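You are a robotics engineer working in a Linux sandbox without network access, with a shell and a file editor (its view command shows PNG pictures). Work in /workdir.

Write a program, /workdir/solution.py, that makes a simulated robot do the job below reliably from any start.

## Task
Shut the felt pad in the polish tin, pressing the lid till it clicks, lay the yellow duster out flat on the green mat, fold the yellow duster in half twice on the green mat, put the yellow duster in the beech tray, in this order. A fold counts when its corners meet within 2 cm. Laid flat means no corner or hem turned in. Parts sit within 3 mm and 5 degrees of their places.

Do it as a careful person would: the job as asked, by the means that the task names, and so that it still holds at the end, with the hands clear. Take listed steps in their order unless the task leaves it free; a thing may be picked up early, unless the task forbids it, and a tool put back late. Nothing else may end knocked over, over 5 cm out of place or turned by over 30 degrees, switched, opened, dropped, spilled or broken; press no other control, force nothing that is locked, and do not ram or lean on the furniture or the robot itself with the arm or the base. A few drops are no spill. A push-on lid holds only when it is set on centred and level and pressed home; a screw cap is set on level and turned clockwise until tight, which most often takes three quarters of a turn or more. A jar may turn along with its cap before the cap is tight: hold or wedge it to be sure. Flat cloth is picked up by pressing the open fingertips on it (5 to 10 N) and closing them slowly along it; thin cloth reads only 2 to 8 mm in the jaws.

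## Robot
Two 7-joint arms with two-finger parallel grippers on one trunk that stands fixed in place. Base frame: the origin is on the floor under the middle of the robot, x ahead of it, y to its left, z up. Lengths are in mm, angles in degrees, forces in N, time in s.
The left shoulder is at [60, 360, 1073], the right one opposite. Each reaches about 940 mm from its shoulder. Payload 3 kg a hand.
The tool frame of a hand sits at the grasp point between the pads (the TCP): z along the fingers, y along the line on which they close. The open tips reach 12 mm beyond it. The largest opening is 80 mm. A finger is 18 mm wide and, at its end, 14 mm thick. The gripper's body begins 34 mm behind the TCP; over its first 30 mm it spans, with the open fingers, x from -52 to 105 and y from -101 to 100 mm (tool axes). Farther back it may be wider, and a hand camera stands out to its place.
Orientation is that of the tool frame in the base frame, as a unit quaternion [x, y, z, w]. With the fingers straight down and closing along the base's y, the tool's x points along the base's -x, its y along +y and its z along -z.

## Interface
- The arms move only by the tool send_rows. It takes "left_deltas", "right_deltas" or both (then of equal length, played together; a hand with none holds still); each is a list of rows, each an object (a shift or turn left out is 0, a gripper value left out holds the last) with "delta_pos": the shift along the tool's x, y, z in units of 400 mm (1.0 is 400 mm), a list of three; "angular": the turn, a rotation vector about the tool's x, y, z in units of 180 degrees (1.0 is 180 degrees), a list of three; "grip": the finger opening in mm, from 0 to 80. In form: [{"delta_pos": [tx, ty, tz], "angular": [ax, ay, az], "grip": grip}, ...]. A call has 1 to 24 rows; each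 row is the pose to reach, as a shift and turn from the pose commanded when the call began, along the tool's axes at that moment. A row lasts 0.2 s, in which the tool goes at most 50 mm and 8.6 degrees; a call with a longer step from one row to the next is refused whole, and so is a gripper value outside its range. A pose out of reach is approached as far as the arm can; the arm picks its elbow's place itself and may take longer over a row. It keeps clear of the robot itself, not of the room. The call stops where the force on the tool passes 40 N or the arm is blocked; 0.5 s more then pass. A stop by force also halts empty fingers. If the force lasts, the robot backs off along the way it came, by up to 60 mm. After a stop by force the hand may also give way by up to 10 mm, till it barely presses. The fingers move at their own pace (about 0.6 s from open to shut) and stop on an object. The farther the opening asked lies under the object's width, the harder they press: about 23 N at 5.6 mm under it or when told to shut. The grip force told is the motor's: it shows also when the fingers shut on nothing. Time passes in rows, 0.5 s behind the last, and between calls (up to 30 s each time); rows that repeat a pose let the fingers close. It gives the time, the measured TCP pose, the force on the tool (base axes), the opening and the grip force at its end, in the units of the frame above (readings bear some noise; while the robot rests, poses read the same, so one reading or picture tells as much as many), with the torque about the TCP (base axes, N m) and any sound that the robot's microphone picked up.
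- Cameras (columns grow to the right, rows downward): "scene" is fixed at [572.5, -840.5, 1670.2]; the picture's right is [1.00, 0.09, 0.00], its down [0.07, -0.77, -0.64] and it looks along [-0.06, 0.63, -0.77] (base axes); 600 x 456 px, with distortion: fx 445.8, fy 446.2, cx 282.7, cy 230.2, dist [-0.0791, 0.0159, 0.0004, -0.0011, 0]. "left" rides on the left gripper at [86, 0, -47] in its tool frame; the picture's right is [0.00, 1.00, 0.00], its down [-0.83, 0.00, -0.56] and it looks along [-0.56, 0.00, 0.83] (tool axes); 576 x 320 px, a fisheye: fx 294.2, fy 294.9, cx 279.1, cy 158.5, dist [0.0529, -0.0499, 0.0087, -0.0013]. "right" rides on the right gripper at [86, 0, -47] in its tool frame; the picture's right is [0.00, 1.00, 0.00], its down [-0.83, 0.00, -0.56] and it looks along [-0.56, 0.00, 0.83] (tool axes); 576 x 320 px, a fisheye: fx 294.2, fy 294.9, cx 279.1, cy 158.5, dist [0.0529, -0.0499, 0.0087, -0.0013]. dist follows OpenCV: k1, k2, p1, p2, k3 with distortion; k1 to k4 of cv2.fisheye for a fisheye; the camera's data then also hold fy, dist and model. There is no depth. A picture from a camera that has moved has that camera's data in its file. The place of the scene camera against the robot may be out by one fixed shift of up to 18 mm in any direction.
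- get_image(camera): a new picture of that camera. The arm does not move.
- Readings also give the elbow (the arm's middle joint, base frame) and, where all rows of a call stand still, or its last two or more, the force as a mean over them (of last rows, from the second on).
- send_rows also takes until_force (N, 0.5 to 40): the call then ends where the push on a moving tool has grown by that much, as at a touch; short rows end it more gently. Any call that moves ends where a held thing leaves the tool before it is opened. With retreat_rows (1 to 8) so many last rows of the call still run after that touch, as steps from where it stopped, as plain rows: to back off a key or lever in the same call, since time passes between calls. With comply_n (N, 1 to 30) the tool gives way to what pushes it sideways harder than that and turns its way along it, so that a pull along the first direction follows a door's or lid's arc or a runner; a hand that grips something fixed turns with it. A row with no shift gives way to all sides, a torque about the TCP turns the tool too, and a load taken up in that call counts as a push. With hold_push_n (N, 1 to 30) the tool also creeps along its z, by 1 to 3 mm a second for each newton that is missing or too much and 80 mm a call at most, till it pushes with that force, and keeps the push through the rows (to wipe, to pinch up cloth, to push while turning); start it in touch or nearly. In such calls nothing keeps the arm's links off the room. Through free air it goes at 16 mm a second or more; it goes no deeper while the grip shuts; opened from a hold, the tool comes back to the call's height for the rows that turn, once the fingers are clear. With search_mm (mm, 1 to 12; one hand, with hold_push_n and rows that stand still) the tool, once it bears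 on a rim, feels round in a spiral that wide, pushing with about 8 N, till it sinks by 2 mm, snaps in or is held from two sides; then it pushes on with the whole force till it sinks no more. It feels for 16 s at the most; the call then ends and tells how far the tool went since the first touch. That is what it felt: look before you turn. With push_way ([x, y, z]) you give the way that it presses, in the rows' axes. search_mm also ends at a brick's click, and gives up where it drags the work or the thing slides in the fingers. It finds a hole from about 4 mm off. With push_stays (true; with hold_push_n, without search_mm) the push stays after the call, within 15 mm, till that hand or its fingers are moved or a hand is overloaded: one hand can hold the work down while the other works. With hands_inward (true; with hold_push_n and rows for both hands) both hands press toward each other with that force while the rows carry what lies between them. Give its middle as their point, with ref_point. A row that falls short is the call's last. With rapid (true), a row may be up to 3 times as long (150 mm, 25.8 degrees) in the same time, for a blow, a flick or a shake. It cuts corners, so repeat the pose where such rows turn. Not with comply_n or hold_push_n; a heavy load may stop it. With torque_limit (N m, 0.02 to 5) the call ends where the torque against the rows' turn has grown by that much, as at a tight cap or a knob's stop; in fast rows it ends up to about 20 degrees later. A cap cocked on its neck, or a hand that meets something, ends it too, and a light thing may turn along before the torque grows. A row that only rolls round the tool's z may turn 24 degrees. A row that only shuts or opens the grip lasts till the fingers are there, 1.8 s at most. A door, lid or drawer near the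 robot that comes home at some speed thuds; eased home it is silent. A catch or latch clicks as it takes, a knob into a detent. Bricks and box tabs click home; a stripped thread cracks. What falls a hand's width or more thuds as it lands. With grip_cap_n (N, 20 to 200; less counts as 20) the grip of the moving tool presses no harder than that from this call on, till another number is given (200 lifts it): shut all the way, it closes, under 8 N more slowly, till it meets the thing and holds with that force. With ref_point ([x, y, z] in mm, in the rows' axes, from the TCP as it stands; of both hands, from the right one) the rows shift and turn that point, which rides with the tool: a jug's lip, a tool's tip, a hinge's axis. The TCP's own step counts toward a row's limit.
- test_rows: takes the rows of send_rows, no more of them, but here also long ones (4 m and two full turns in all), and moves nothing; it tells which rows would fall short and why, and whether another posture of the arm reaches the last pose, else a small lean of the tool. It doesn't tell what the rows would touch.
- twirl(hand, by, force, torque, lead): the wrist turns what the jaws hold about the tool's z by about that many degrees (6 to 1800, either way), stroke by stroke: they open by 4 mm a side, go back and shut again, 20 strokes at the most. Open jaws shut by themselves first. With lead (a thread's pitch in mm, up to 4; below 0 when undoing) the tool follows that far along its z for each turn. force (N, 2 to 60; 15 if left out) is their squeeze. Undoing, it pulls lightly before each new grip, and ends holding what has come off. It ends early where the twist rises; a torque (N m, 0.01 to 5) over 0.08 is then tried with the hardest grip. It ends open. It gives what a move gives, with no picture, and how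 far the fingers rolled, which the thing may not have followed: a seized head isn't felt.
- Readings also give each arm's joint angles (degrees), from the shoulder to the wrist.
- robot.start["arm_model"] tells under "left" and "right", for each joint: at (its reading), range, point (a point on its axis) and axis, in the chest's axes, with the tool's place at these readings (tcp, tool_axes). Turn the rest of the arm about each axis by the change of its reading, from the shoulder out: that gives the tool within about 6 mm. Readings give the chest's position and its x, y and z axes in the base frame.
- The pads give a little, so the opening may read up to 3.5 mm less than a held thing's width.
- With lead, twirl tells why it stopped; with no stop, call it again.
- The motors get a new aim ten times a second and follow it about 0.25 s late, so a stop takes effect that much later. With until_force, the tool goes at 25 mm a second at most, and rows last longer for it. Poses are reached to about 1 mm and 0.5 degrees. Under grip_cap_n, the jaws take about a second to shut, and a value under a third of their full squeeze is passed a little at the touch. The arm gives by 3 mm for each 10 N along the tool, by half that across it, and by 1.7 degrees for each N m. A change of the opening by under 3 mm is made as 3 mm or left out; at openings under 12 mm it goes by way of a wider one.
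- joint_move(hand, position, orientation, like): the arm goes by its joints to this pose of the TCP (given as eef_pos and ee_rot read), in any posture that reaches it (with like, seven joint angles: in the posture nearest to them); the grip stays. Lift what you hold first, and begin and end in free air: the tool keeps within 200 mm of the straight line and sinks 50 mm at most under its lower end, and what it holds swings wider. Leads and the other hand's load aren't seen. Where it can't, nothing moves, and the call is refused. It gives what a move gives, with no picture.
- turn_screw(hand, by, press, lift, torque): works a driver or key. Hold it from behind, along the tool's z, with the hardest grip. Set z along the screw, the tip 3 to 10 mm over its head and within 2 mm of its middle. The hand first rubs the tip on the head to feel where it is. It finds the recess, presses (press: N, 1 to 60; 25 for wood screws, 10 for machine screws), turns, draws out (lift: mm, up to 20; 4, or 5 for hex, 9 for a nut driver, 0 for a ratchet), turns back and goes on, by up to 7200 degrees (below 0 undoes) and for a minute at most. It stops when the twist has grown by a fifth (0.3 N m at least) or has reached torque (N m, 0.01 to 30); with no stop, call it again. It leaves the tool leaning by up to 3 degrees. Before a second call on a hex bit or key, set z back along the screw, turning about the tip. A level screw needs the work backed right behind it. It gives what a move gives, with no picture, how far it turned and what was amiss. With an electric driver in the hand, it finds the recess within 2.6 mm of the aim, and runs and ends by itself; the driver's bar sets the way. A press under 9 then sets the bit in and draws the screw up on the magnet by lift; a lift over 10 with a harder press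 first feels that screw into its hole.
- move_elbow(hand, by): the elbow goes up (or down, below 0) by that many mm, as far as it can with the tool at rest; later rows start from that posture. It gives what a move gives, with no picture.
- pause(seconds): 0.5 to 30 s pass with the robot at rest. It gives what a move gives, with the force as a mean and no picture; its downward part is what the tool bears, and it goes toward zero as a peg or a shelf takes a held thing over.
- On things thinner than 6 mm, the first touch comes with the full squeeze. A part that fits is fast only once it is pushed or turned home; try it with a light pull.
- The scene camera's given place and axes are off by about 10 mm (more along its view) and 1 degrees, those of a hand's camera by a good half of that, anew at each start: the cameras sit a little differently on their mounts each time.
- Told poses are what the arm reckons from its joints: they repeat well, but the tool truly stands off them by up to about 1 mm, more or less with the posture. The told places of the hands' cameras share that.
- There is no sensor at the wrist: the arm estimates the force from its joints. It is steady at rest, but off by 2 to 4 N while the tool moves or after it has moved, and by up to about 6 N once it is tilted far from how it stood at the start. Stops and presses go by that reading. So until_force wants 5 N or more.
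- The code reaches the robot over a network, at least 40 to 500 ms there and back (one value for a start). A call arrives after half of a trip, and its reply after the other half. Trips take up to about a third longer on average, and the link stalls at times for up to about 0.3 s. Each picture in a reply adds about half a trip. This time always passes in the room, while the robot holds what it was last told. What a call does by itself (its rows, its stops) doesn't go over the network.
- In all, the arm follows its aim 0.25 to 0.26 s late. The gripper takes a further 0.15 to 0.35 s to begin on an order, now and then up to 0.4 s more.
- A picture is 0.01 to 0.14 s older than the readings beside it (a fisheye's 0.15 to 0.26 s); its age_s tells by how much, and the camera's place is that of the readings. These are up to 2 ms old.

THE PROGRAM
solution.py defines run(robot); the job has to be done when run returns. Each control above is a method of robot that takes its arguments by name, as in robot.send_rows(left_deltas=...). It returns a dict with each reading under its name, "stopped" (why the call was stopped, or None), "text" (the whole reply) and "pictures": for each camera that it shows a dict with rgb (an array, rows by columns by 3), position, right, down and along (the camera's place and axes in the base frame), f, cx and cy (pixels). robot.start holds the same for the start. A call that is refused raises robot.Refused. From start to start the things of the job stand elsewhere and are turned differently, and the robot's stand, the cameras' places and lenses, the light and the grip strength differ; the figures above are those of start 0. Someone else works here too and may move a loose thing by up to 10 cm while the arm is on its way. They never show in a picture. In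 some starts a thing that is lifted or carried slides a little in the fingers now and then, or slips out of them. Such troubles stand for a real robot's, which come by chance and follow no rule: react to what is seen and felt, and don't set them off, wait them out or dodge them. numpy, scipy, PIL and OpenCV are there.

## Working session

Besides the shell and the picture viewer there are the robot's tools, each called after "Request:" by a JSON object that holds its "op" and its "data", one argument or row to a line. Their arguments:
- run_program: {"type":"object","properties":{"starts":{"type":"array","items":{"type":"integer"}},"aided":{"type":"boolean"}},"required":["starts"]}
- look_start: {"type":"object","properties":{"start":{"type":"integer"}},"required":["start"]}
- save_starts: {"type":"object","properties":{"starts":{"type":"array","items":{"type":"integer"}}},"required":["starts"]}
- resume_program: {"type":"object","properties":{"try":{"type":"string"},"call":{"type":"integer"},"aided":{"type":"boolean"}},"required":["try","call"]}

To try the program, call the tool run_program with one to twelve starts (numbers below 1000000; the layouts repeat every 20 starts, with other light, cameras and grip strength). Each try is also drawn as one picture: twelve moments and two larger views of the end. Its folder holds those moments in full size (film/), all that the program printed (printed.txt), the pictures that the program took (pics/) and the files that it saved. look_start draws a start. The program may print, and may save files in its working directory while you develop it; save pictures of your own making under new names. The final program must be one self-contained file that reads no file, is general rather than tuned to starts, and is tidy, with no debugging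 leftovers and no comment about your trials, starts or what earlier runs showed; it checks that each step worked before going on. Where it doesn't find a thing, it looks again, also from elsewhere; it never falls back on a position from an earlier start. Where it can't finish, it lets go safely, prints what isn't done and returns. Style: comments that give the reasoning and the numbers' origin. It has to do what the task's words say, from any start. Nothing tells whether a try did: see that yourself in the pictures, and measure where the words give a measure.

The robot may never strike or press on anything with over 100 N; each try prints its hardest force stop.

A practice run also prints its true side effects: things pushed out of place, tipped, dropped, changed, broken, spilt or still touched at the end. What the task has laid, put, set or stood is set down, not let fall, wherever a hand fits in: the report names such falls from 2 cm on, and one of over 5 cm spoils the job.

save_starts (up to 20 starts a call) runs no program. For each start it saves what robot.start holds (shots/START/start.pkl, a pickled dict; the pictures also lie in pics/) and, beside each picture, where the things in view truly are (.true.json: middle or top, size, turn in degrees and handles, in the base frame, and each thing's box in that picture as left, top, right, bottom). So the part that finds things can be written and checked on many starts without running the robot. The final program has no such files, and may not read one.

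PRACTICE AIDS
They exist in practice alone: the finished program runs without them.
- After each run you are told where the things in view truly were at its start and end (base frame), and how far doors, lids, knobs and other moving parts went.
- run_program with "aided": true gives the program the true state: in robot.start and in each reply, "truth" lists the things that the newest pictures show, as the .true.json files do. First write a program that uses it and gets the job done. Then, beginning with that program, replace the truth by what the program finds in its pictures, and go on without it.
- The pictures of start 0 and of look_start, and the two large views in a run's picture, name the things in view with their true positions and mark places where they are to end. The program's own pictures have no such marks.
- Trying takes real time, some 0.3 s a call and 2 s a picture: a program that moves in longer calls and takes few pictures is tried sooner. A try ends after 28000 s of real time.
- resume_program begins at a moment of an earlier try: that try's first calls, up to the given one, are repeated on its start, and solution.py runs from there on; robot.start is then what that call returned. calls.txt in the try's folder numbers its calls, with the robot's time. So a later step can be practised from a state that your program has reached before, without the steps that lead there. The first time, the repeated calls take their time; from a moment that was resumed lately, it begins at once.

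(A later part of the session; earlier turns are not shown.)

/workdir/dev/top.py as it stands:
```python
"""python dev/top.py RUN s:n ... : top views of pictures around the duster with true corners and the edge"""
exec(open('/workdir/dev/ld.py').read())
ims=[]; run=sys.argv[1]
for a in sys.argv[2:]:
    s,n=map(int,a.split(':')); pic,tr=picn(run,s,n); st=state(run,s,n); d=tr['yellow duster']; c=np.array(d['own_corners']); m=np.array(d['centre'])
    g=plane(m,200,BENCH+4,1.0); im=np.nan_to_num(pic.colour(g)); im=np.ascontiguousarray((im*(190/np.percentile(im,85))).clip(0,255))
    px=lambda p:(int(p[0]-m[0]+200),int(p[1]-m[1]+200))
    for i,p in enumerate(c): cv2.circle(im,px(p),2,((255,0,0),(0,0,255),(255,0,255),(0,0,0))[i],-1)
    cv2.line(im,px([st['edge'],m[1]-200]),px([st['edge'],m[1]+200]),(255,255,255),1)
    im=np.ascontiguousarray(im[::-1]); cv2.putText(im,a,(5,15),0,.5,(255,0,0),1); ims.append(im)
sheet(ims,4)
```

Request:
{"op": "run_program", "data": {
  "starts": [212,213,214,215,216,217,218,219,221,223,224,230],
  "aided": true
}}

```text
start 212: the program ran to its end; ended at 529 s after 331 calls; force stops 0; side effects: none; picture: runs/044_start212/film.png
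truly, at the start (base frame, mm): polish tin middle [669.0, -341.0, 760.0], turned -66.0 degrees; felt pad middle [711.0, -244.0, 749.0], turned 4.0 degrees; red tin lid middle [874.0, -262.0, 748.0], turned 30.0 degrees; yellow duster middle [575.0, 294.0, 764.0], its own corners [[454.0, 234.0, 761.0], [405.0, 297.0, 760.0], [698.0, 359.0, 764.0], [747.0, 288.0, 761.0]], 38% lying open; green mat top [588.0, 0.0, 740.0], turned -90.0 degrees; beech tray top [491.0, -263.0, 746.0], turned -92.0 degrees; beech tray middle [491.0, -263.0, 753.0], turned -92.0 degrees; polished walnut board middle [594.0, 248.0, 750.0], turned -95.0 degrees; raised ash panel middle [613.0, 485.0, 808.0], turned -90.0 degrees; raised ash panel middle [683.0, 485.0, 808.0], turned -90.0 degrees; oak end rail middle [468.0, 460.0, 750.0], turned -91.0 degrees
truly, at the end (base frame, mm): polish tin middle [671.0, -340.0, 760.0], turned -67.0 degrees; red tin lid middle [671.0, -340.0, 778.0], turned 34.0 degrees; yellow duster middle [478.0, -263.0, 751.0], its own corners [[403.0, -328.0, 752.0], [399.0, -327.0, 750.0], [399.0, -330.0, 748.0], [402.0, -321.0, 747.0]], 27% lying open; green mat top [588.0, 0.0, 740.0], turned -90.0 degrees; beech tray top [490.0, -263.0, 746.0], turned -92.0 degrees; polished walnut board middle [594.0, 248.0, 750.0], turned -95.0 degrees; oak end rail middle [468.0, 460.0, 750.0], turned -91.0 degrees; raised ash panel middle [613.0, 485.0, 808.0], turned -90.0 degrees; beech tray middle [490.0, -263.0, 753.0], turned -92.0 degrees; raised ash panel middle [683.0, 485.0, 808.0], turned -90.0 degrees; oak double grooved rail middle [468.0, 530.0, 750.0], turned -88.0 degrees; oak end rail middle [468.0, 600.0, 750.0], turned -85.0 degrees
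Done.

start 213: the program ran to its end; ended at 515 s after 325 calls; force stops 0; side effects: none; picture: runs/044_start213/film.png
truly, at the start (base frame, mm): polish tin middle [580.0, -451.0, 760.0], turned 165.0 degrees; felt pad middle [788.0, -270.0, 749.0], turned -94.0 degrees; red tin lid middle [877.0, -367.0, 748.0], turned -45.0 degrees; yellow duster middle [579.0, 232.0, 765.0], its own corners [[457.0, 171.0, 761.0], [408.0, 235.0, 761.0], [702.0, 295.0, 774.0], [750.0, 225.0, 758.0]], 37% lying open; green mat top [588.0, -50.0, 740.0], turned -90.0 degrees; beech tray top [590.0, -268.0, 746.0], turned -90.0 degrees; beech tray middle [590.0, -268.0, 753.0], turned -90.0 degrees; polished walnut board middle [553.0, 267.0, 750.0], turned -90.0 degrees; raised ash panel middle [613.0, 435.0, 808.0], turned -90.0 degrees; raised ash panel middle [683.0, 435.0, 808.0], turned -90.0 degrees; oak end rail middle [468.0, 410.0, 750.0], turned -91.0 degrees
truly, at the end (base frame, mm): polish tin middle [581.0, -452.0, 760.0], turned 165.0 degrees; red tin lid middle [581.0, -452.0, 778.0], turned -42.0 degrees; yellow duster middle [581.0, -269.0, 751.0], its own corners [[514.0, -345.0, 753.0], [506.0, -342.0, 750.0], [505.0, -343.0, 749.0], [507.0, -336.0, 747.0]], 26% lying open; green mat top [588.0, -50.0, 740.0], turned -90.0 degrees; beech tray top [590.0, -270.0, 746.0], turned -90.0 degrees; polished walnut board middle [553.0, 267.0, 750.0], turned -90.0 degrees; raised ash panel middle [613.0, 435.0, 808.0], turned -90.0 degrees; oak end rail middle [468.0, 410.0, 750.0], turned -91.0 degrees; raised ash panel middle [683.0, 435.0, 808.0], turned -90.0 degrees; oak double grooved rail middle [468.0, 480.0, 750.0], turned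 -88.0 degrees; beech tray middle [590.0, -270.0, 753.0], turned -90.0 degrees; oak end rail middle [468.0, 550.0, 750.0], turned -85.0 degrees
Done.

start 214: the program ran to its end; ended at 543 s after 327 calls; force stops 0; side effects: none; picture: runs/044_start214/film.png
truly, at the start (base frame, mm): polish tin middle [737.0, -304.0, 760.0], turned -5.0 degrees; felt pad middle [654.0, -307.0, 749.0], turned 3.0 degrees; red tin lid middle [792.0, -419.0, 748.0], turned -10.0 degrees; yellow duster middle [570.0, 238.0, 758.0], its own corners [[451.0, 179.0, 760.0], [400.0, 233.0, 741.0], [691.0, 305.0, 763.0], [742.0, 235.0, 761.0]], 36% lying open; green mat top [588.0, -50.0, 740.0], turned -90.0 degrees; beech tray top [494.0, -393.0, 746.0], turned -88.0 degrees; beech tray middle [494.0, -393.0, 753.0], turned -88.0 degrees; polished walnut board middle [652.0, 173.0, 750.0], turned -73.0 degrees
truly, at the end (base frame, mm): polish tin middle [740.0, -304.0, 760.0], turned -5.0 degrees; red tin lid middle [740.0, -304.0, 778.0], turned -9.0 degrees; yellow duster middle [490.0, -396.0, 751.0], its own corners [[413.0, -462.0, 753.0], [409.0, -459.0, 750.0], [413.0, -470.0, 748.0], [416.0, -466.0, 747.0]], 27% lying open; green mat top [588.0, -50.0, 740.0], turned -90.0 degrees; beech tray top [492.0, -394.0, 746.0], turned -88.0 degrees; polished walnut board middle [649.0, 204.0, 750.0], turned -81.0 degrees; oak end rail middle [468.0, 410.0, 750.0], turned -91.0 degrees; raised ash panel middle [613.0, 435.0, 808.0], turned -90.0 degrees; beech tray middle [492.0, -394.0, 753.0], turned -88.0 degrees; raised ash panel middle [683.0, 435.0, 808.0], turned -90.0 degrees; oak double grooved rail middle [468.0, 480.0, 750.0], turned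 -88.0 degrees
Done.

start 215: the program ran to its end; ended at 609 s after 326 calls; force stops 0; side effects: none; picture: runs/044_start215/film.png
truly, at the start (base frame, mm): polish tin middle [742.0, -420.0, 760.0], turned 54.0 degrees; felt pad middle [679.0, -532.0, 749.0], turned -67.0 degrees; red tin lid middle [745.0, -297.0, 748.0], turned -9.0 degrees; yellow duster middle [474.0, 195.0, 761.0], its own corners [[357.0, 127.0, 761.0], [303.0, 185.0, 761.0], [591.0, 265.0, 748.0], [645.0, 203.0, 760.0]], 37% lying open; green mat top [488.0, -100.0, 740.0], turned -90.0 degrees; beech tray top [456.0, -313.0, 746.0], turned -101.0 degrees; polished walnut board middle [459.0, 125.0, 750.0], turned -84.0 degrees; raised ash panel middle [513.0, 385.0, 808.0], turned -90.0 degrees; raised ash panel middle [583.0, 385.0, 808.0], turned -90.0 degrees; oak end rail middle [368.0, 360.0, 750.0], turned -91.0 degrees
truly, at the end (base frame, mm): polish tin middle [745.0, -421.0, 760.0], turned 55.0 degrees; red tin lid middle [745.0, -421.0, 778.0], turned -6.0 degrees; yellow duster middle [453.0, -313.0, 751.0], its own corners [[370.0, -373.0, 752.0], [366.0, -369.0, 750.0], [366.0, -373.0, 749.0], [368.0, -366.0, 747.0]], 26% lying open; green mat top [488.0, -100.0, 740.0], turned -90.0 degrees; beech tray top [456.0, -315.0, 746.0], turned -101.0 degrees; polished walnut board middle [463.0, 141.0, 750.0], turned -87.0 degrees; raised ash panel middle [513.0, 385.0, 808.0], turned -90.0 degrees; raised ash panel middle [583.0, 385.0, 808.0], turned -90.0 degrees; oak end rail middle [368.0, 360.0, 750.0], turned -91.0 degrees; beech tray middle [456.0, -315.0, 753.0], turned -101.0 degrees; oak double grooved rail middle [368.0, 430.0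, 750.0], turned -88.0 degrees; oak end rail middle [368.0, 500.0, 750.0], turned -85.0 degrees
Done.

start 216: the program ran to its end; ended at 473 s after 324 calls; force stops 0; side effects: none; picture: runs/044_start216/film.png
truly, at the start (base frame, mm): polish tin middle [648.0, -216.0, 760.0], turned -13.0 degrees; felt pad middle [780.0, -264.0, 749.0], turned -86.0 degrees; red tin lid middle [673.0, -340.0, 748.0], turned -44.0 degrees; yellow duster middle [518.0, 284.0, 759.0], its own corners [[402.0, 223.0, 741.0], [348.0, 290.0, 741.0], [641.0, 346.0, 773.0], [689.0, 274.0, 761.0]], 37% lying open; green mat top [538.0, 0.0, 740.0], turned -90.0 degrees; beech tray top [455.0, -246.0, 746.0], turned -99.0 degrees; beech tray middle [455.0, -246.0, 753.0], turned -99.0 degrees; polished walnut board middle [660.0, 306.0, 750.0], turned -95.0 degrees; raised ash panel middle [563.0, 485.0, 808.0], turned -90.0 degrees; raised ash panel middle [633.0, 485.0, 808.0], turned -90.0 degrees
truly, at the end (base frame, mm): polish tin middle [652.0, -217.0, 760.0], turned -11.0 degrees; red tin lid middle [652.0, -217.0, 778.0], turned -39.0 degrees; yellow duster middle [471.0, -230.0, 751.0], its own corners [[396.0, -298.0, 752.0], [393.0, -296.0, 750.0], [392.0, -301.0, 748.0], [394.0, -295.0, 747.0]], 27% lying open; green mat top [538.0, 0.0, 740.0], turned -90.0 degrees; beech tray top [474.0, -230.0, 746.0], turned -90.0 degrees; beech tray middle [474.0, -230.0, 753.0], turned -90.0 degrees; polished walnut board middle [660.0, 306.0, 750.0], turned -95.0 degrees; raised ash panel middle [563.0, 485.0, 808.0], turned -90.0 degrees; oak end rail middle [418.0, 460.0, 750.0], turned -91.0 degrees; raised ash panel middle [633.0, 485.0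, 808.0], turned -90.0 degrees; oak double grooved rail middle [418.0, 530.0, 750.0], turned -88.0 degrees
Trying again: a place is out of reach.
Stopped: a place is out of reach. Not done: put it in the tray, put back what was moved aside.
Could not tidy up: a place is out of reach.

start 217: the program ran to its end; ended at 622 s after 340 calls; force stops 0; side effects: none; picture: runs/044_start217/film.png
truly, at the start (base frame, mm): polish tin middle [813.0, -56.0, 760.0], turned 125.0 degrees; felt pad middle [731.0, -190.0, 749.0], turned -73.0 degrees; red tin lid middle [673.0, -357.0, 748.0], turned 119.0 degrees; yellow duster middle [567.0, 391.0, 764.0], its own corners [[447.0, 329.0, 761.0], [397.0, 391.0, 761.0], [690.0, 456.0, 773.0], [740.0, 387.0, 761.0]], 38% lying open; green mat top [588.0, 100.0, 740.0], turned -90.0 degrees; beech tray top [522.0, -141.0, 746.0], turned -108.0 degrees; beech tray middle [522.0, -141.0, 753.0], turned -108.0 degrees; polished walnut board middle [573.0, 358.0, 750.0], turned -75.0 degrees; raised ash panel middle [613.0, 585.0, 808.0], turned -90.0 degrees; oak end rail middle [468.0, 560.0, 750.0], turned -91.0 degrees; raised ash panel middle [683.0, 585.0, 808.0], turned -90.0 degrees
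truly, at the end (base frame, mm): polish tin middle [816.0, -54.0, 760.0], turned 128.0 degrees; red tin lid middle [816.0, -54.0, 778.0], turned 126.0 degrees; yellow duster middle [522.0, -141.0, 751.0], its own corners [[428.0, -184.0, 752.0], [426.0, -181.0, 750.0], [425.0, -181.0, 749.0], [429.0, -177.0, 747.0]], 27% lying open; green mat top [588.0, 100.0, 740.0], turned -90.0 degrees; beech tray top [522.0, -140.0, 746.0], turned -108.0 degrees; polished walnut board middle [573.0, 367.0, 750.0], turned -77.0 degrees; oak end rail middle [468.0, 560.0, 750.0], turned -91.0 degrees; raised ash panel middle [613.0, 585.0, 808.0], turned -90.0 degrees; raised ash panel middle [683.0, 585.0, 808.0], turned -90.0 degrees; beech tray middle [522.0, -140.0, 753.0], turned -108.0 degrees; oak double grooved rail middle [468.0, 630.0, 750.0], turned -88.0 degrees; oak end rail middle [468.0, 700.0, 750.0], turned -85.0 degrees
Trying again: the pad is not in the jaws.
Done.

start 218: the program ran to its end; ended at 329 s after 241 calls; force stops 0; side effects: none; picture: runs/044_start218/film.png
truly, at the start (base frame, mm): polish tin middle [766.0, -279.0, 760.0], turned -110.0 degrees; felt pad middle [866.0, -291.0, 749.0], turned 103.0 degrees; red tin lid middle [770.0, -468.0, 748.0], turned -6.0 degrees; yellow duster middle [572.0, 242.0, 764.0], its own corners [[452.0, 180.0, 761.0], [408.0, 244.0, 743.0], [694.0, 307.0, 773.0], [745.0, 236.0, 761.0]], 37% lying open; green mat top [588.0, -50.0, 740.0], turned -90.0 degrees; beech tray top [537.0, -312.0, 746.0], turned -89.0 degrees; beech tray middle [537.0, -312.0, 753.0], turned -89.0 degrees; polished walnut board middle [618.0, 250.0, 750.0], turned -80.0 degrees; raised ash panel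 middle [683.0, 435.0, 808.0], turned -90.0 degrees; raised ash panel middle [613.0, 435.0, 808.0], turned -90.0 degrees
truly, at the end (base frame, mm): polish tin middle [767.0, -278.0, 760.0], turned -110.0 degrees; red tin lid middle [767.0, -278.0, 778.0], turned -10.0 degrees; yellow duster middle [495.0, -1.0, 742.0], its own corners [[336.0, 67.0, 740.0], [337.0, 69.0, 742.0], [648.0, 74.0, 743.0], [644.0, 72.0, 741.0]], 52% lying open; green mat top [588.0, -50.0, 740.0], turned -90.0 degrees; beech tray top [537.0, -313.0, 746.0], turned -89.0 degrees; polished walnut board middle [618.0, 250.0, 750.0], turned -80.0 degrees; oak end rail middle [468.0, 410.0, 750.0], turned -91.0 degrees; raised ash panel middle [613.0, 435.0, 808.0], turned -90.0 degrees; beech tray middle [537.0, -313.0, 753.0], turned -89.0 degrees; raised ash panel middle [683.0, 435.0, 808.0], turned -90.0 degrees; oak double grooved rail middle [468.0, 480.0, 750.0], turned -88.0 degrees; oak end rail middle [468.0, 550.0, 750.0], turned -85.0 degrees
Stopped: it found no way there; nothing moved. Not done: fold it again, put it in the tray, put back what was moved aside.

start 219: the program ran to its end; ended at 550 s after 340 calls; force stops 0; side effects: none; picture: runs/044_start219/film.png
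truly, at the start (base frame, mm): polish tin middle [762.0, -146.0, 760.0], turned -77.0 degrees; felt pad middle [617.0, -244.0, 749.0], turned 105.0 degrees; red tin lid middle [609.0, -365.0, 748.0], turned -1.0 degrees; yellow duster middle [522.0, 333.0, 764.0], its own corners [[398.0, 279.0, 761.0], [357.0, 342.0, 741.0], [648.0, 390.0, 773.0], [694.0, 318.0, 761.0]], 36% lying open; green mat top [538.0, 50.0, 740.0], turned -90.0 degrees; beech tray top [443.0, -186.0, 746.0], turned -94.0 degrees; polished walnut board middle [586.0, 320.0, 750.0], turned -105.0 degrees; beech tray middle [443.0, -186.0, 753.0], turned -94.0 degrees; raised ash panel middle [563.0, 535.0, 808.0], turned -90.0 degrees; raised ash panel middle [633.0, 535.0, 808.0], turned -90.0 degrees; oak end rail middle [418.0, 510.0, 750.0], turned -91.0 degrees
truly, at the end (base frame, mm): polish tin middle [768.0, -147.0, 760.0], turned -77.0 degrees; red tin lid middle [768.0, -147.0, 778.0], turned 6.0 degrees; yellow duster middle [468.0, -227.0, 751.0], its own corners [[395.0, -300.0, 751.0], [392.0, -299.0, 749.0], [398.0, -305.0, 748.0], [402.0, -301.0, 747.0]], 26% lying open; green mat top [538.0, 50.0, 740.0], turned -90.0 degrees; beech tray top [471.0, -231.0, 746.0], turned -90.0 degrees; beech tray middle [471.0, -231.0, 753.0], turned -90.0 degrees; polished walnut board middle [586.0, 320.0, 750.0], turned -105.0 degrees; raised ash panel middle [563.0, 535.0, 808.0], turned -90.0 degrees; oak end rail middle [418.0, 510.0, 750.0], turned -91.0 degrees; raised ash panel middle [633.0, 535.0, 808.0], turned -90.0 degrees
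Trying again: the lid is not in the jaws.
Trying again: a move was stopped (stopped in row 8 (right hand): the held thing left the tool; the commanded pose is now the measured one).
Stopped: a place is out of reach. Not done: put it in the tray, put back what was moved aside.
Could not tidy up: a place is out of reach.

start 221: the program ran to its end; ended at 539 s after 334 calls; force stops 0; side effects: none; picture: runs/044_start221/film.png
truly, at the start (base frame, mm): polish tin middle [684.0, -244.0, 760.0], turned 18.0 degrees; felt pad middle [670.0, -432.0, 749.0], turned -178.0 degrees; red tin lid middle [686.0, -353.0, 748.0], turned 117.0 degrees; yellow duster middle [523.0, 222.0, 765.0], its own corners [[390.0, 195.0, 761.0], [358.0, 270.0, 761.0], [658.0, 253.0, 774.0], [687.0, 171.0, 761.0]], 37% lying open; green mat top [488.0, 0.0, 740.0], turned -90.0 degrees; beech tray top [422.0, -323.0, 746.0], turned -76.0 degrees; beech tray middle [422.0, -323.0, 753.0], turned -76.0 degrees; polished walnut board middle [523.0, 223.0, 750.0], turned -103.0 degrees; raised ash panel middle [583.0, 485.0, 808.0], turned -90.0 degrees; raised ash panel middle [513.0, 485.0, 808.0], turned -90.0 degrees
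truly, at the end (base frame, mm): polish tin middle [686.0, -243.0, 760.0], turned 19.0 degrees; red tin lid middle [686.0, -243.0, 778.0], turned 118.0 degrees; yellow duster middle [420.0, -324.0, 751.0], its own corners [[364.0, -408.0, 752.0], [358.0, -407.0, 750.0], [360.0, -411.0, 749.0], [362.0, -406.0, 747.0]], 27% lying open; green mat top [488.0, 0.0, 740.0], turned -90.0 degrees; beech tray top [423.0, -323.0, 746.0], turned -76.0 degrees; polished walnut board middle [521.0, 249.0, 750.0], turned -97.0 degrees; beech tray middle [423.0, -323.0, 753.0], turned -76.0 degrees; raised ash panel middle [513.0, 485.0, 808.0], turned -90.0 degrees; raised ash panel middle [583.0, 485.0, 808.0], turned -90.0 degrees; oak end rail middle [368.0, 460.0, 750.0], turned -91.0 degrees
Done.

start 223: the program ran to its end; ended at 738 s after 451 calls; force stops 0; side effects: none; picture: runs/044_start223/film.png
truly, at the start (base frame, mm): polish tin middle [797.0, -227.0, 760.0], turned -96.0 degrees; felt pad middle [684.0, -434.0, 749.0], turned 109.0 degrees; red tin lid middle [732.0, -544.0, 748.0], turned -136.0 degrees; yellow duster middle [570.0, 139.0, 765.0], its own corners [[476.0, 42.0, 761.0], [407.0, 86.0, 761.0], [666.0, 239.0, 774.0], [735.0, 188.0, 761.0]], 38% lying open; green mat top [538.0, -100.0, 740.0], turned -90.0 degrees; beech tray top [509.0, -421.0, 746.0], turned -93.0 degrees; polished walnut board middle [570.0, 139.0, 750.0], turned -69.0 degrees; beech tray middle [509.0, -421.0, 753.0], turned -93.0 degrees; raised ash panel middle [563.0, 385.0, 808.0], turned -90.0 degrees; raised ash panel middle [633.0, 385.0, 808.0], turned -90.0 degrees; oak end rail middle [418.0, 360.0, 750.0], turned -91.0 degrees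; oak double grooved rail middle [418.0, 430.0, 750.0], turned -88.0 degrees
truly, at the end (base frame, mm): polish tin middle [799.0, -227.0, 760.0], turned -97.0 degrees; red tin lid middle [799.0, -227.0, 778.0], turned -143.0 degrees; yellow duster middle [504.0, -427.0, 750.0], its own corners [[425.0, -494.0, 755.0], [423.0, -491.0, 755.0], [427.0, -498.0, 748.0], [430.0, -498.0, 747.0]], 27% lying open; green mat top [538.0, -100.0, 740.0], turned -90.0 degrees; beech tray top [509.0, -423.0, 746.0], turned -93.0 degrees; polished walnut board middle [569.0, 166.0, 750.0], turned -76.0 degrees; raised ash panel middle [563.0, 385.0, 808.0], turned -90.0 degrees; oak end rail middle [418.0, 360.0, 750.0], turned -91.0 degrees; raised ash panel middle [633.0, 385.0, 808.0], turned -90.0 degrees; beech tray middle [509.0, -423.0, 753.0], turned -93.0 degrees; oak double grooved rail middle [418.0, 430.0, 750.0], turned -88.0 degrees
Done.

start 224: the program ran to its end; ended at 603 s after 358 calls; force stops 0; side effects: none; picture: runs/044_start224/film.png
truly, at the start (base frame, mm): polish tin middle [816.0, -485.0, 760.0], turned -64.0 degrees; felt pad middle [892.0, -272.0, 749.0], turned 143.0 degrees; red tin lid middle [689.0, -585.0, 748.0], turned 69.0 degrees; yellow duster middle [569.0, 218.0, 755.0], its own corners [[449.0, 163.0, 741.0], [399.0, 227.0, 741.0], [692.0, 274.0, 743.0], [737.0, 204.0, 753.0]], 38% lying open; green mat top [588.0, -100.0, 740.0], turned -90.0 degrees; beech tray top [566.0, -324.0, 746.0], turned -69.0 degrees; beech tray middle [566.0, -324.0, 753.0], turned -69.0 degrees; polished walnut board middle [705.0, 117.0, 750.0], turned -109.0 degrees; raised ash panel middle [613.0, 385.0,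 808.0], turned -90.0 degrees; raised ash panel middle [683.0, 385.0, 808.0], turned -90.0 degrees; oak end rail middle [468.0, 360.0, 750.0], turned -91.0 degrees; oak double grooved rail middle [468.0, 430.0, 750.0], turned -88.0 degrees
truly, at the end (base frame, mm): polish tin middle [825.0, -489.0, 760.0], turned -68.0 degrees; red tin lid middle [825.0, -489.0, 778.0], turned 62.0 degrees; yellow duster middle [557.0, -327.0, 751.0], its own corners [[525.0, -423.0, 752.0], [521.0, -424.0, 750.0], [523.0, -429.0, 748.0], [521.0, -423.0, 747.0]], 27% lying open; green mat top [588.0, -100.0, 740.0], turned -90.0 degrees; beech tray top [566.0, -326.0, 746.0], turned -69.0 degrees; raised ash panel middle [613.0, 385.0, 808.0], turned -90.0 degrees; oak end rail middle [468.0, 360.0, 750.0], turned -91.0 degrees; polished walnut board middle [707.0, 154.0, 750.0], turned -100.0 degrees; raised ash panel middle [683.0, 385.0, 808.0], turned -90.0 degrees; oak double grooved rail middle [468.0, 430.0, 750.0], turned -88.0 degrees; beech tray middle [566.0, -326.0, 753.0], turned -69.0 degrees; oak end rail middle [468.0, 500.0, 750.0], turned -85.0 degrees
Trying again: a finger landed on the lid.
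Done.

start 230: the program ran to its end; ended at 570 s after 317 calls; force stops 0; side effects: none; picture: runs/044_start230/film.png
truly, at the start (base frame, mm): polish tin middle [582.0, -373.0, 760.0], turned -51.0 degrees; felt pad middle [704.0, -296.0, 749.0], turned -123.0 degrees; red tin lid middle [756.0, -383.0, 748.0], turned 90.0 degrees; yellow duster middle [467.0, 292.0, 764.0], its own corners [[344.0, 233.0, 761.0], [296.0, 299.0, 759.0], [591.0, 354.0, 770.0], [639.0, 282.0, 761.0]], 37% lying open; green mat top [488.0, 0.0, 740.0], turned -90.0 degrees; beech tray top [407.0, -306.0, 746.0], turned -89.0 degrees; polished walnut board middle [490.0, 244.0, 750.0], turned -93.0 degrees; raised ash panel middle [583.0, 485.0, 808.0], turned -90.0 degrees; beech tray middle [407.0, -306.0, 753.0], turned -89.0 degrees; raised ash panel middle [513.0, 485.0, 808.0], turned -90.0 degrees
truly, at the end (base frame, mm): polish tin middle [585.0, -376.0, 760.0], turned -52.0 degrees; red tin lid middle [585.0, -376.0, 778.0], turned 91.0 degrees; yellow duster middle [404.0, -308.0, 751.0], its own corners [[330.0, -375.0, 754.0], [323.0, -372.0, 752.0], [326.0, -379.0, 749.0], [329.0, -374.0, 747.0]], 27% lying open; green mat top [488.0, 0.0, 740.0], turned -90.0 degrees; beech tray top [406.0, -308.0, 746.0], turned -89.0 degrees; polished walnut board middle [490.0, 244.0, 750.0], turned -93.0 degrees; raised ash panel middle [513.0, 485.0, 808.0], turned -90.0 degrees; raised ash panel middle [583.0, 485.0, 808.0], turned -90.0 degrees; beech tray middle [406.0, -308.0, 753.0], turned -89.0 degrees; oak end rail middle [368.0, 460.0, 750.0], turned -91.0 degrees; oak double grooved rail middle [368.0, 530.0, 750.0], turned -88.0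 degrees
Done.
```

```bash
cd /workdir; python dev/rep.py 044 | sed 's/p[0-9]*flat[^ ]* //g' | cut -c1-420; A=""; for s in 212 213 214 215 216 217 219 221 223 224 230; do f=$(ls runs/044_start$s | grep -E 'slide_tray-see_tray|see_packet|put_back' | grep pkl | tail -1 | cut -c2-3); A="$A $s:$f"; done; echo $A; python dev/top.py 044 $A
```

```text
212  p37h[4,5] p38h[4,5] p39h[4,4] p40h[4,4] hook[2.7, 2.7] hook[2.7, 2.7] p43Q8 p44Q7 p47Q8 hook[4.9, 4.9] hook[4.9, 4.9] p48Q10 
      Done.
213  p39h[2,3] p40h[3,4] p41h[3,4] hook[2.6, 2.4] hook[2.6, 2.4] p44Q9 p45Q8 p48Q8 hook[5.9, 4.2] hook[5.9, 4.2] p49Q11 
      Done.
214  p36h[2,4] p37h[2,4] p38h[3,4] p39h[3,4] hook[2.6, 2.6] hook[2.6, 2.6] p42Q14 p43Q14 p46Q14 hook[4.1, 4.3] hook[4.1, 4.3] p47Q12 
      Done.
215  p37h[3,6] p38h[3,6] p39h[3,6] p40h[2,6] hook[2.8, 2.5] hook[2.8, 2.5] p43Q7 p44Q7 p47Q7 hook[6.2, 4.3] hook[6.2, 4.3] SHORT#305see_duster/fly SHORT#306see_duster/fly SHORT#307see_duster/fly p48Q8 
      Done.
216  SHORT#54close_look/travel SHORT#55close_look/travel SHORT#56close_look/travel SHORT#59close_look/travel p38h[4,5] p39h[4,6] p40h[3,5] p41h[4,6] hook[2.7, 2.5] hook[2.7, 2.5] p44Q7 p45Q7 p48Q7 hook[4.6, 4.2] hook[4.6, 4.2] 
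      Trying again: a place is out of reach. | Stopped: a place is out of reach. [put it in the tray]
217  p40h[3,4] p41h[3,4] p42h[3,4] hook[2.6, 2.6] hook[2.6, 2.6] p45Q6 p46Q6 p49Q6 hook[4.3, 4.3] hook[4.3, 4.3] p50Q8 
      Trying again: the pad is not in the jaws. | Done.
218  p37h[3,5] p38h[2,5] p39h[2,4] 
      Stopped: it found no way there; nothing moved. [fold it again]
219  p42h[4,6] p43h[4,6] p44h[4,5] hook[2.9, 2.6] hook[2.9, 2.6] p47Q12 p48Q11 p51Q12 hook[5.1, 5.1] hook[5.1, 5.1] SHORT#334fly/rise SHORT#335fly/rise SHORT#336fly/rise SHORT#338let_go/rise 
      Trying again: the lid is not in the jaws. | Trying again: a move was stopped (stopped in row 8 (right hand): the held thing left the tool; the commanded pose is now the measured one). | Stopped: a place is out of reach. [put it in the tray]
221  p38h[3,5] p39h[3,5] p40h[4,5] hook[2.6, 2.6] hook[2.6, 2.6] p43Q7 p44Q7 p47Q6 hook[4.7, 4.4] hook[4.7, 4.4] SHORT#314see_duster/fly SHORT#315see_duster/fly SHORT#316see_duster/fly p48Q6 
      Done.
223  p46h[4,1] p47h[4,1] p48h[4,1] p49h[4,1] hook[2.6, 2.4] hook[2.6, 2.4] p52Q9 p53Q8 p56Q8 p57Q8 hook[4.6, 4.3] hook[4.6, 4.3] SHORT#429see_duster/fly SHORT#430see_duster/fly SHORT#431see_duster/fly SHORT#432fly/rise p58Q10 
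      Done.
224  p40h[3,5] p41h[3,5] p42h[3,5] hook[2.6, 2.6] hook[2.6, 2.6] p45Q10 p46Q9 p49Q10 p50Q10 hook[4.8, 4.4] hook[4.8, 4.4] p51Q7 
      Trying again: a finger landed on the lid. | Done.
230  p37h[4,5] p38h[3,4] p39h[3,4] hook[3.1, 2.4] hook[3.1, 2.4] p42Q11 p43Q12 p46Q11 hook[4.5, 4.9] hook[4.5, 4.9] SHORT#296see_duster/fly SHORT#297see_duster/fly SHORT#298see_duster/fly p47Q9 
      Done.
212:50 213:51 214:49 215:50 216:47 217:52 219:50 221:50 223:60 224:53 230:49
```

View /workdir/viz/a.png

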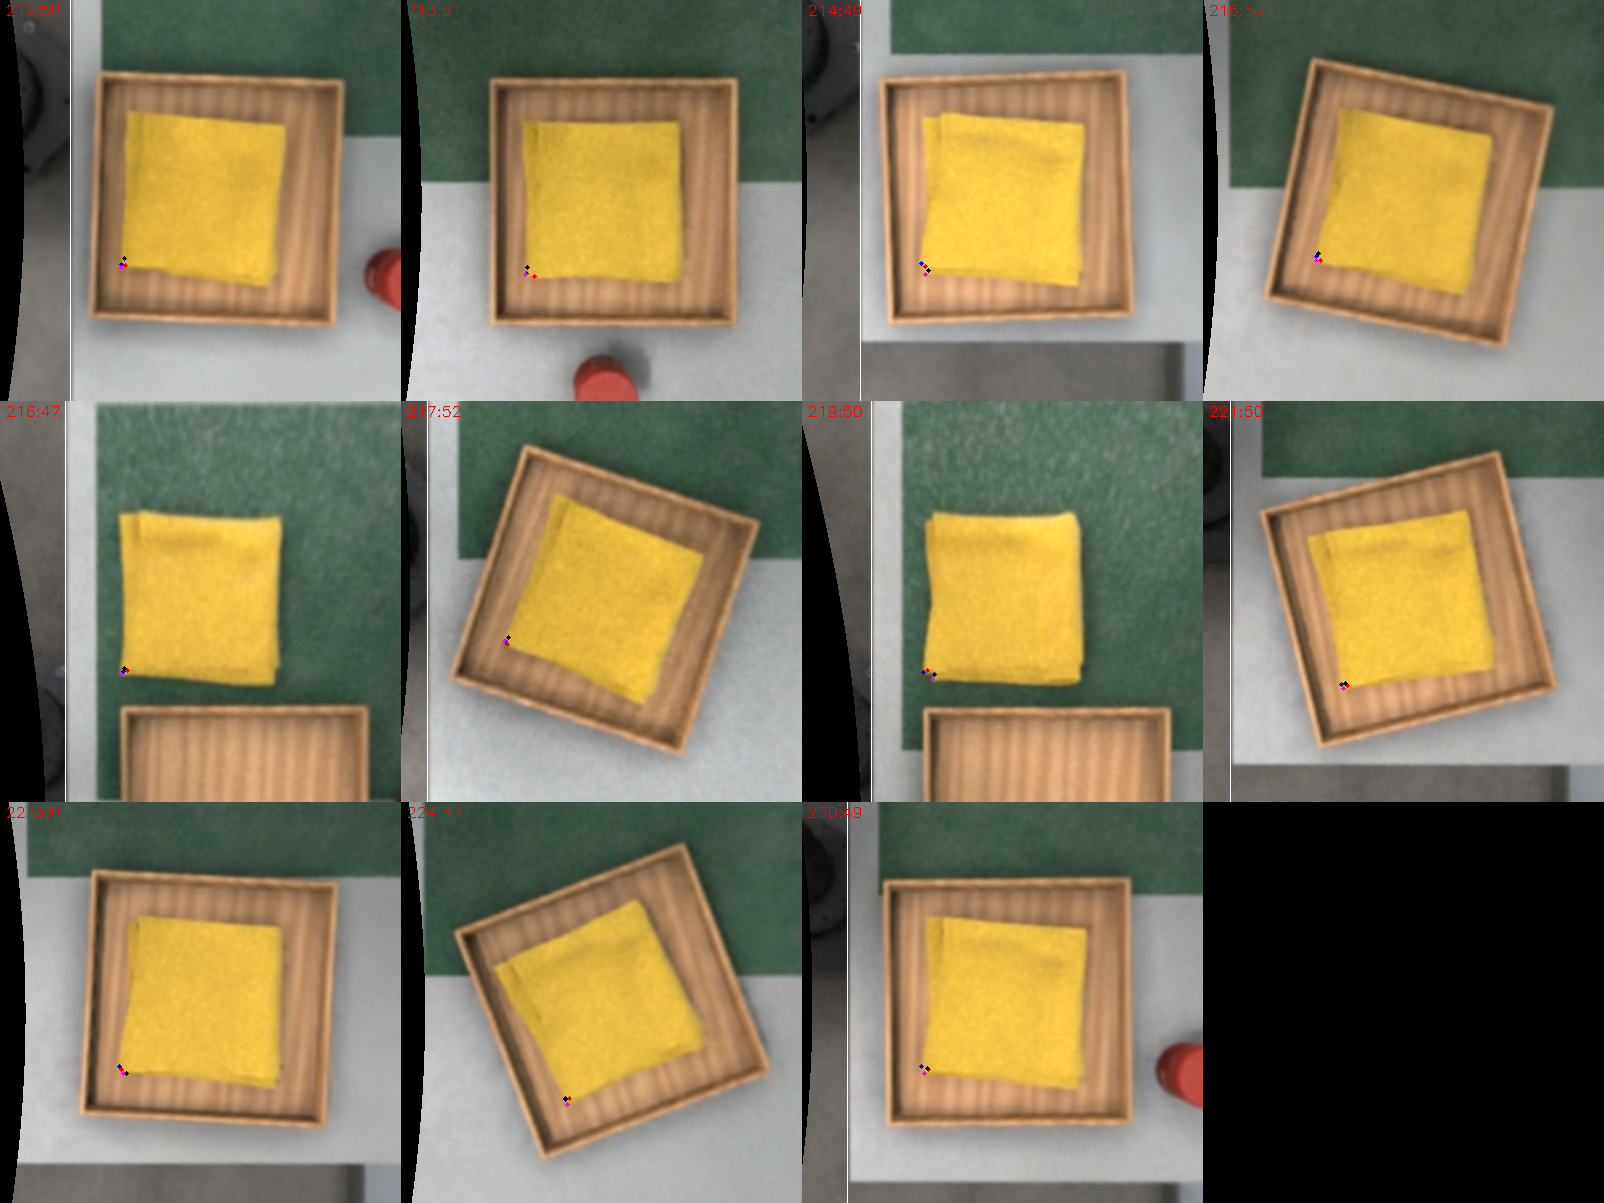

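```bash
cd /workdir; for s in 216 219; do echo == $s; grep -A30 "PIC p[0-9]*_take_hems" runs/044_start$s/log.txt | tail -24 | cut -c1-330 | grep -v "hook n=1 "; done; echo == 218; grep -A6 "PIC p39" runs/044_start218/log.txt | cut -c1-250;  echo; grep -h "^#5[2-9]\|^#6[0-2]" runs/044_start216/log.txt | cut -c1-330
```

```text
== 216
#301 joint_move left [-59, 44, 98, 140, -52, 61, -16]
#302 t=431.8 hook/fly n=8  r [424.0, -97.3, 959.6] F[0, -2, 0] o80.0 q[-62, 40, 99, 141, -48, 58, -18]   
#303 joint_move right [-61, 44, 99, 141, -52, 61, -16]
#304 t=434.3 take_hems/hook n=4  l [371.7, 49.7, 832.9] F[0, -2, 2] o68.0 q[-37, 37, 69, 148, -107, 31, 31] r [371.5, -59.2, 833.5] F[2, -1, 1] o68.0 q[-37, 34, 71, 149, -102, 33, 28]   
#305 t=436.4 take_hems/hook n=7  l [298.0, 50.5, 750.9] F[0, -2, 1] o68.0 q[-23, 48, 58, 151, -126, 43, 50] r [297.4, -59.3, 749.7] F[2, -2, 1] o68.0 q[-22, 46, 58, 151, -122, 44, 49]   
#308 t=440.0 take_hems/hook n=7  l [323.2, 50.0, 750.9] F[1, -2, 3] o68.0 q[-24, 48, 57, 148, -126, 41, 47] r [323.1, -58.8, 750.6] F[-2, 0, 0] o68.0 q[-23, 46, 57, 149, -122, 42, 46]   
#309 t=442.6 take_hems/hook n=10  l [335.8, 49.9, 773.5] F[-1, -1, -1] o68.0 q[-27, 44, 60, 148, -122, 37, 44] r [335.9, -59.1, 774.4] F[0, 0, -2] o68.0 q[-27, 42, 60, 149, -116, 38, 41]   
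#310 t=446.0 take_hems/hook n=14 {'grip_cap_n': 40} l [306.7, 50.6, 764.9] F[2, -2, 6] o4.6 q[-25, 45, 60, 151, -124, 40, 49] r [305.8, -59.2, 764.0] F[5, 0, 4] o4.2 q[-24, 43, 60, 152, -119, 42, 47]   
#312 t=450.0 take_hems/hook n=13  l [390.0, 49.2, 850.2] F[0, -1, -1] o4.2 q[-40, 37, 71, 146, -83, 27, 9] r [390.6, -59.2, 851.2] F[0, -1, -1] o4.2 q[-42, 36, 73, 147, -80, 31, 7]   
#313 t=455.3 put_in_tray n=20  l [569.1, -181.3, 949.4] F[-1, -1, -1] o4.2 q[1, 59, 64, 81, -49, 61, -21] r [569.8, -288.2, 949.5] F[-1, 1, 0] o4.2 q[-77, 53, 88, 129, -53, 61, -47]   
#314 t=460.5 put_in_tray n=23  l [423.3, -180.7, 770.9] F[3, -2, 6] o4.4 q[14, 54, 43, 107, -91, 35, 26] r [423.2, -289.0, 770.9] F[3, 0, 2] o4.2 q[-80, 54, 61, 154, -126, 33, -2]   
#315 t=463.5 put_in_tray n=8  l [402.8, -181.9, 828.1] F[2, -1, 1] o34.2 q[6, 51, 53, 111, -73, 38, 12] r [403.3, -289.5, 828.6] F[1, 0, -1] o34.2 q[-90, 41, 76, 161, -91, 27, -22]   
#316 t=464.6 fly/rise n=2  l [402.7, -182.1, 879.6] F[0, 0, -2] o34.2   
#317 t=467.2 stand_aside/fly n=10  l [480.7, 170.5, 1011.0] F[0, -2, 0] o34.2   
#318 t=468.0 fly/rise n=2  r [403.3, -288.8, 833.6] F[1, 1, -1] o34.2   ["right hand out of reach, approached as far as the arm can: row 1 (row 1: the arm would meet the robot's body; short by 20.0 mm and 0.0 degrees)"]
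#319 t=468.8 fly/rise n=3  r [403.4, -288.8, 833.6] F[1, 1, -1] o34.2   ["right hand out of reach, approached as far as the arm can: row 1 (row 1: the arm would meet the robot's body; short by 15.0 mm and 0.0 degrees)"]
#320 t=469.6 fly/rise n=3  r [403.4, -288.8, 833.6] F[1, 1, -1] o34.2   ["right hand out of reach, approached as far as the arm can: row 1 (row 1: the arm would meet the robot's body; short by 16.0 mm and 0.0 degrees)"]
#321 t=470.8 let_go n=1 {'grip_cap_n': 40} l [480.7, 170.6, 1011.0] F[-1, 1, 1] o40.3 r [403.4, -288.8, 833.6] F[1, 1, -1] o40.3   
#322 t=471.6 let_go/rise n=2  r [403.3, -288.8, 833.6] F[1, 1, -1] o40.3   ["right hand out of reach, approached as far as the arm can: row 1 (row 1: the arm would meet the robot's body; short by 23.0 mm and 0.0 degrees)"]
#323 t=472.5 let_go/rise n=3  r [403.3, -288.8, 833.6] F[1, 1, -1] o40.3   ["right hand out of reach, approached as far as the arm can: row 1 (row 1: the arm would meet the robot's body; short by 15.0 mm and 0.0 degrees)"]
#324 t=473.3 let_go/rise n=3  r [403.3, -288.8, 833.6] F[1, 1, -1] o40.3   ["right hand out of reach, approached as far as the arm can: row 1 (row 1: the arm would meet the robot's body; short by 15.0 mm and 0.0 degrees)"]
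== 219
#317 PIC p51_take_hems-see_duster left ([[285, -68, 746], [281, -69, 743], [290, -77, 742], [292, -72, 741]], 0.26, 765.0)
#318 t=504.7 hook/fly n=5  l [424.3, 85.7, 960.1] F[1, 1, 0] o80.0 q[-62, 34, 99, 141, -43, 54, -21]   
#319 joint_move left [-59, 44, 98, 140, -52, 61, -15]
#320 t=508.4 hook/fly n=8  r [423.7, -97.7, 959.9] F[1, 1, 1] o80.0 q[-62, 42, 99, 141, -50, 59, -17]   
#321 joint_move right [-62, 44, 99, 141, -52, 61, -17]
#322 t=511.1 take_hems/hook n=4  l [371.6, 49.5, 832.4] F[0, 1, 0] o67.8 q[-36, 36, 69, 148, -107, 31, 31] r [372.2, -59.3, 833.0] F[0, 1, 0] o67.8 q[-37, 35, 71, 149, -102, 33, 28]   
#323 t=513.3 take_hems/hook n=7  l [298.3, 48.6, 750.5] F[2, 1, -1] o67.8 q[-23, 48, 58, 151, -126, 43, 50] r [297.7, -59.9, 750.1] F[0, 2, 1] o67.8 q[-23, 46, 58, 151, -122, 44, 49]   
#324 t=515.4 take_hems/hook n=7  l [324.0, 49.5, 751.1] F[-2, 1, -1] o67.8 q[-24, 48, 57, 148, -126, 40, 47] r [323.6, -60.4, 751.2] F[-1, 2, -1] o67.8 q[-23, 46, 57, 149, -121, 41, 46]   
#325 t=518.6 take_hems/hook n=10  l [336.1, 49.1, 774.0] F[0, 2, -1] o68.2 q[-26, 44, 60, 148, -121, 37, 44] r [336.4, -59.6, 773.8] F[-1, 1, 0] o67.8 q[-27, 42, 61, 149, -117, 39, 42]   
#326 t=522.2 take_hems/hook n=14 {'grip_cap_n': 40} l [306.4, 48.9, 764.0] F[2, 1, 4] o5.1 q[-25, 46, 60, 151, -124, 41, 49] r [305.6, -60.3, 763.7] F[2, 2, 3] o5.1 q[-25, 44, 60, 152, -119, 42, 47]   
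#328 t=526.6 take_hems/hook n=13  l [391.3, 49.4, 850.3] F[2, 1, -2] o4.5 q[-40, 36, 70, 146, -83, 26, 9] r [391.9, -59.7, 850.6] F[0, 2, 0] o4.2 q[-42, 36, 73, 147, -79, 30, 6]   
#329 t=531.4 put_in_tray n=20  l [567.2, -183.2, 948.1] F[2, 1, -1] o4.2 q[1, 59, 64, 81, -49, 61, -20] r [567.3, -292.0, 950.0] F[0, 2, 0] o4.2 q[-78, 53, 89, 130, -54, 61, -47]   
#330 t=537.1 put_in_tray n=24  l [420.8, -183.6, 772.0] F[2, 1, 4] o4.8 q[13, 54, 44, 107, -91, 36, 26] r [420.0, -290.0, 771.5] F[0, 2, 3] o4.8 q[-81, 54, 61, 155, -126, 33, -2]   
#331 t=539.4 put_in_tray n=8  l [400.3, -183.2, 828.5] F[2, 0, -2] o33.6 q[6, 51, 53, 111, -73, 37, 12] r [400.4, -292.5, 828.3] F[-1, 1, 0] o33.6 q[-91, 40, 76, 161, -90, 27, -22]   
#332 t=540.5 fly/rise n=2  l [401.0, -182.8, 879.5] F[1, 1, 0] o33.6   
#333 t=543.3 stand_aside/fly n=10  l [479.2, 167.2, 1010.2] F[-1, 0, -2] o33.6   
#334 t=544.2 fly/rise n=2  r [400.5, -291.8, 831.0] F[1, 1, 0] o33.6   ["right hand out of reach, approached as far as the arm can: row 1 (row 1: the arm would meet the robot's body; short by 24.0 mm and 0.0 degrees)"]
#335 t=545.1 fly/rise n=3  r [400.6, -291.8, 831.0] F[2, 1, 0] o33.6   ["right hand out of reach, approached as far as the arm can: row 1 (row 1: the arm would meet the robot's body; short by 16.0 mm and 0.0 degrees)"]
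#336 t=546.0 fly/rise n=3  r [400.6, -291.8, 831.0] F[2, 1, 0] o33.6   ["right hand out of reach, approached as far as the arm can: row 1 (row 1: the arm would meet the robot's body; short by 16.0 mm and 0.0 degrees)"]
#337 t=547.6 let_go n=1 {'grip_cap_n': 40} l [479.2, 167.7, 1010.0] F[0, 0, -2] o39.7 r [400.6, -291.8, 831.0] F[2, 1, 0] o39.7   
#338 t=548.5 let_go/rise n=2  r [400.6, -291.8, 831.0] F[2, 1, 0] o39.7   ["right hand out of reach, approached as far as the arm can: row 1 (row 1: the arm would meet the robot's body; short by 25.0 mm and 0.0 degrees)"]
#339 t=549.4 let_go/rise n=3  r [400.6, -291.8, 831.0] F[2, 1, 0] o39.7   ["right hand out of reach, approached as far as the arm can: row 1 (row 1: the arm would meet the robot's body; short by 16.0 mm and 0.0 degrees)"]
#340 t=550.4 let_go/rise n=3  r [400.6, -291.8, 831.0] F[2, 1, 0] o39.7   ["right hand out of reach, approached as far as the arm can: row 1 (row 1: the arm would meet the robot's body; short by 16.0 mm and 0.0 degrees)"]
== 218
#222 PIC p39_take_hems-see_duster left ([[336, 67, 740], [337, 69, 742], [648, 74, 743], [644, 72, 741]], 0.52, 756.0)
#223 t=304.0 hook/fly n=5  l [473.5, 96.4, 960.3] F[1, -1, -1] o79.8 q[11, 0, 21, 137, 0, 42, -57]   
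#224 joint_move left [-56, 44, 92, 133, -51, 62, -21]
#225 t=309.3 hook/fly n=9  r [474.3, -87.9, 959.6] F[2, -1, 0] o30.4 q[-4, 0, 37, 136, 0, 43, -56]   
#226 t=310.5 let_go n=1 {'grip_cap_n': 40} l [474.1, 97.6, 960.2] F[1, -1, -1] o39.9 r [474.4, -87.7, 959.7] F[1, 0, 0] o40.3   
#227 t=313.6 see_tray/fly n=13  r [538.0, -347.4, 1109.9] F[3, 1, -1] o80.2   
#229 PIC p40_slide_tray-see_tray right ([[336, 67, 740], [337, 69, 742], [648, 74, 743], [644, 72, 741]], 0.52, 756.0)

#53 PIC p17_approach-close_look right ([[402, 223, 741], [348, 290, 741], [641, 346, 773], [689, 274, 761]], 0.37, 779.0)
#54 t=67.8 close_look/travel n=2  r [853.0, -222.1, 817.8] F[0, -1, 0] o56.1   ['right hand out of reach, approached as far as the arm can: row 2 (row 2: the arm is stretched; short by 9.0 mm and 0.0 degrees)']
#55 t=68.6 close_look/travel n=1  r [853.3, -221.7, 818.2] F[0, 0, 0] o56.1   ['right hand out of reach, approached as far as the arm can: row 1 (row 1: the arm is stretched; short by 9.0 mm and 1.0 degrees)']
#56 t=69.5 close_look/travel n=1  r [852.9, -221.9, 818.0] F[2, -1, -1] o56.1   ['right hand out of reach, approached as far as the arm can: row 1 (row 1: the arm is stretched; short by 9.0 mm and 0.0 degrees)']
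#57 t=70.9 free_right_hand/release n=1 {'grip_cap_n': 40} r [853.0, -221.1, 817.8] F[2, -2, 0] o72.0   
#58 t=72.3 try_pad/take n=1 {'grip_cap_n': 40} r [853.0, -221.1, 817.8] F[2, -1, 0] o56.1   
#59 t=73.1 close_look/travel n=1  r [853.2, -220.0, 817.5] F[2, -2, 0] o56.1   ['right hand out of reach, approached as far as the arm can: row 1 (row 1: the arm is stretched; short by 8.0 mm and 0.0 degrees)']
#60 t=73.9 close_look/travel n=1  r [854.0, -220.6, 818.4] F[2, -1, 0] o56.1   ['right hand out of reach, approached as far as the arm can: row 1 (row 1: the arm is stretched; short by 8.0 mm and 0.0 degrees)']
#61 t=74.7 close_look/travel n=1  r [853.8, -220.6, 818.3] F[2, -1, 0] o56.1   ['right hand out of reach, approached as far as the arm can: row 1 (row 1: the arm is stretched; short by 8.0 mm and 0.0 degrees)']
```

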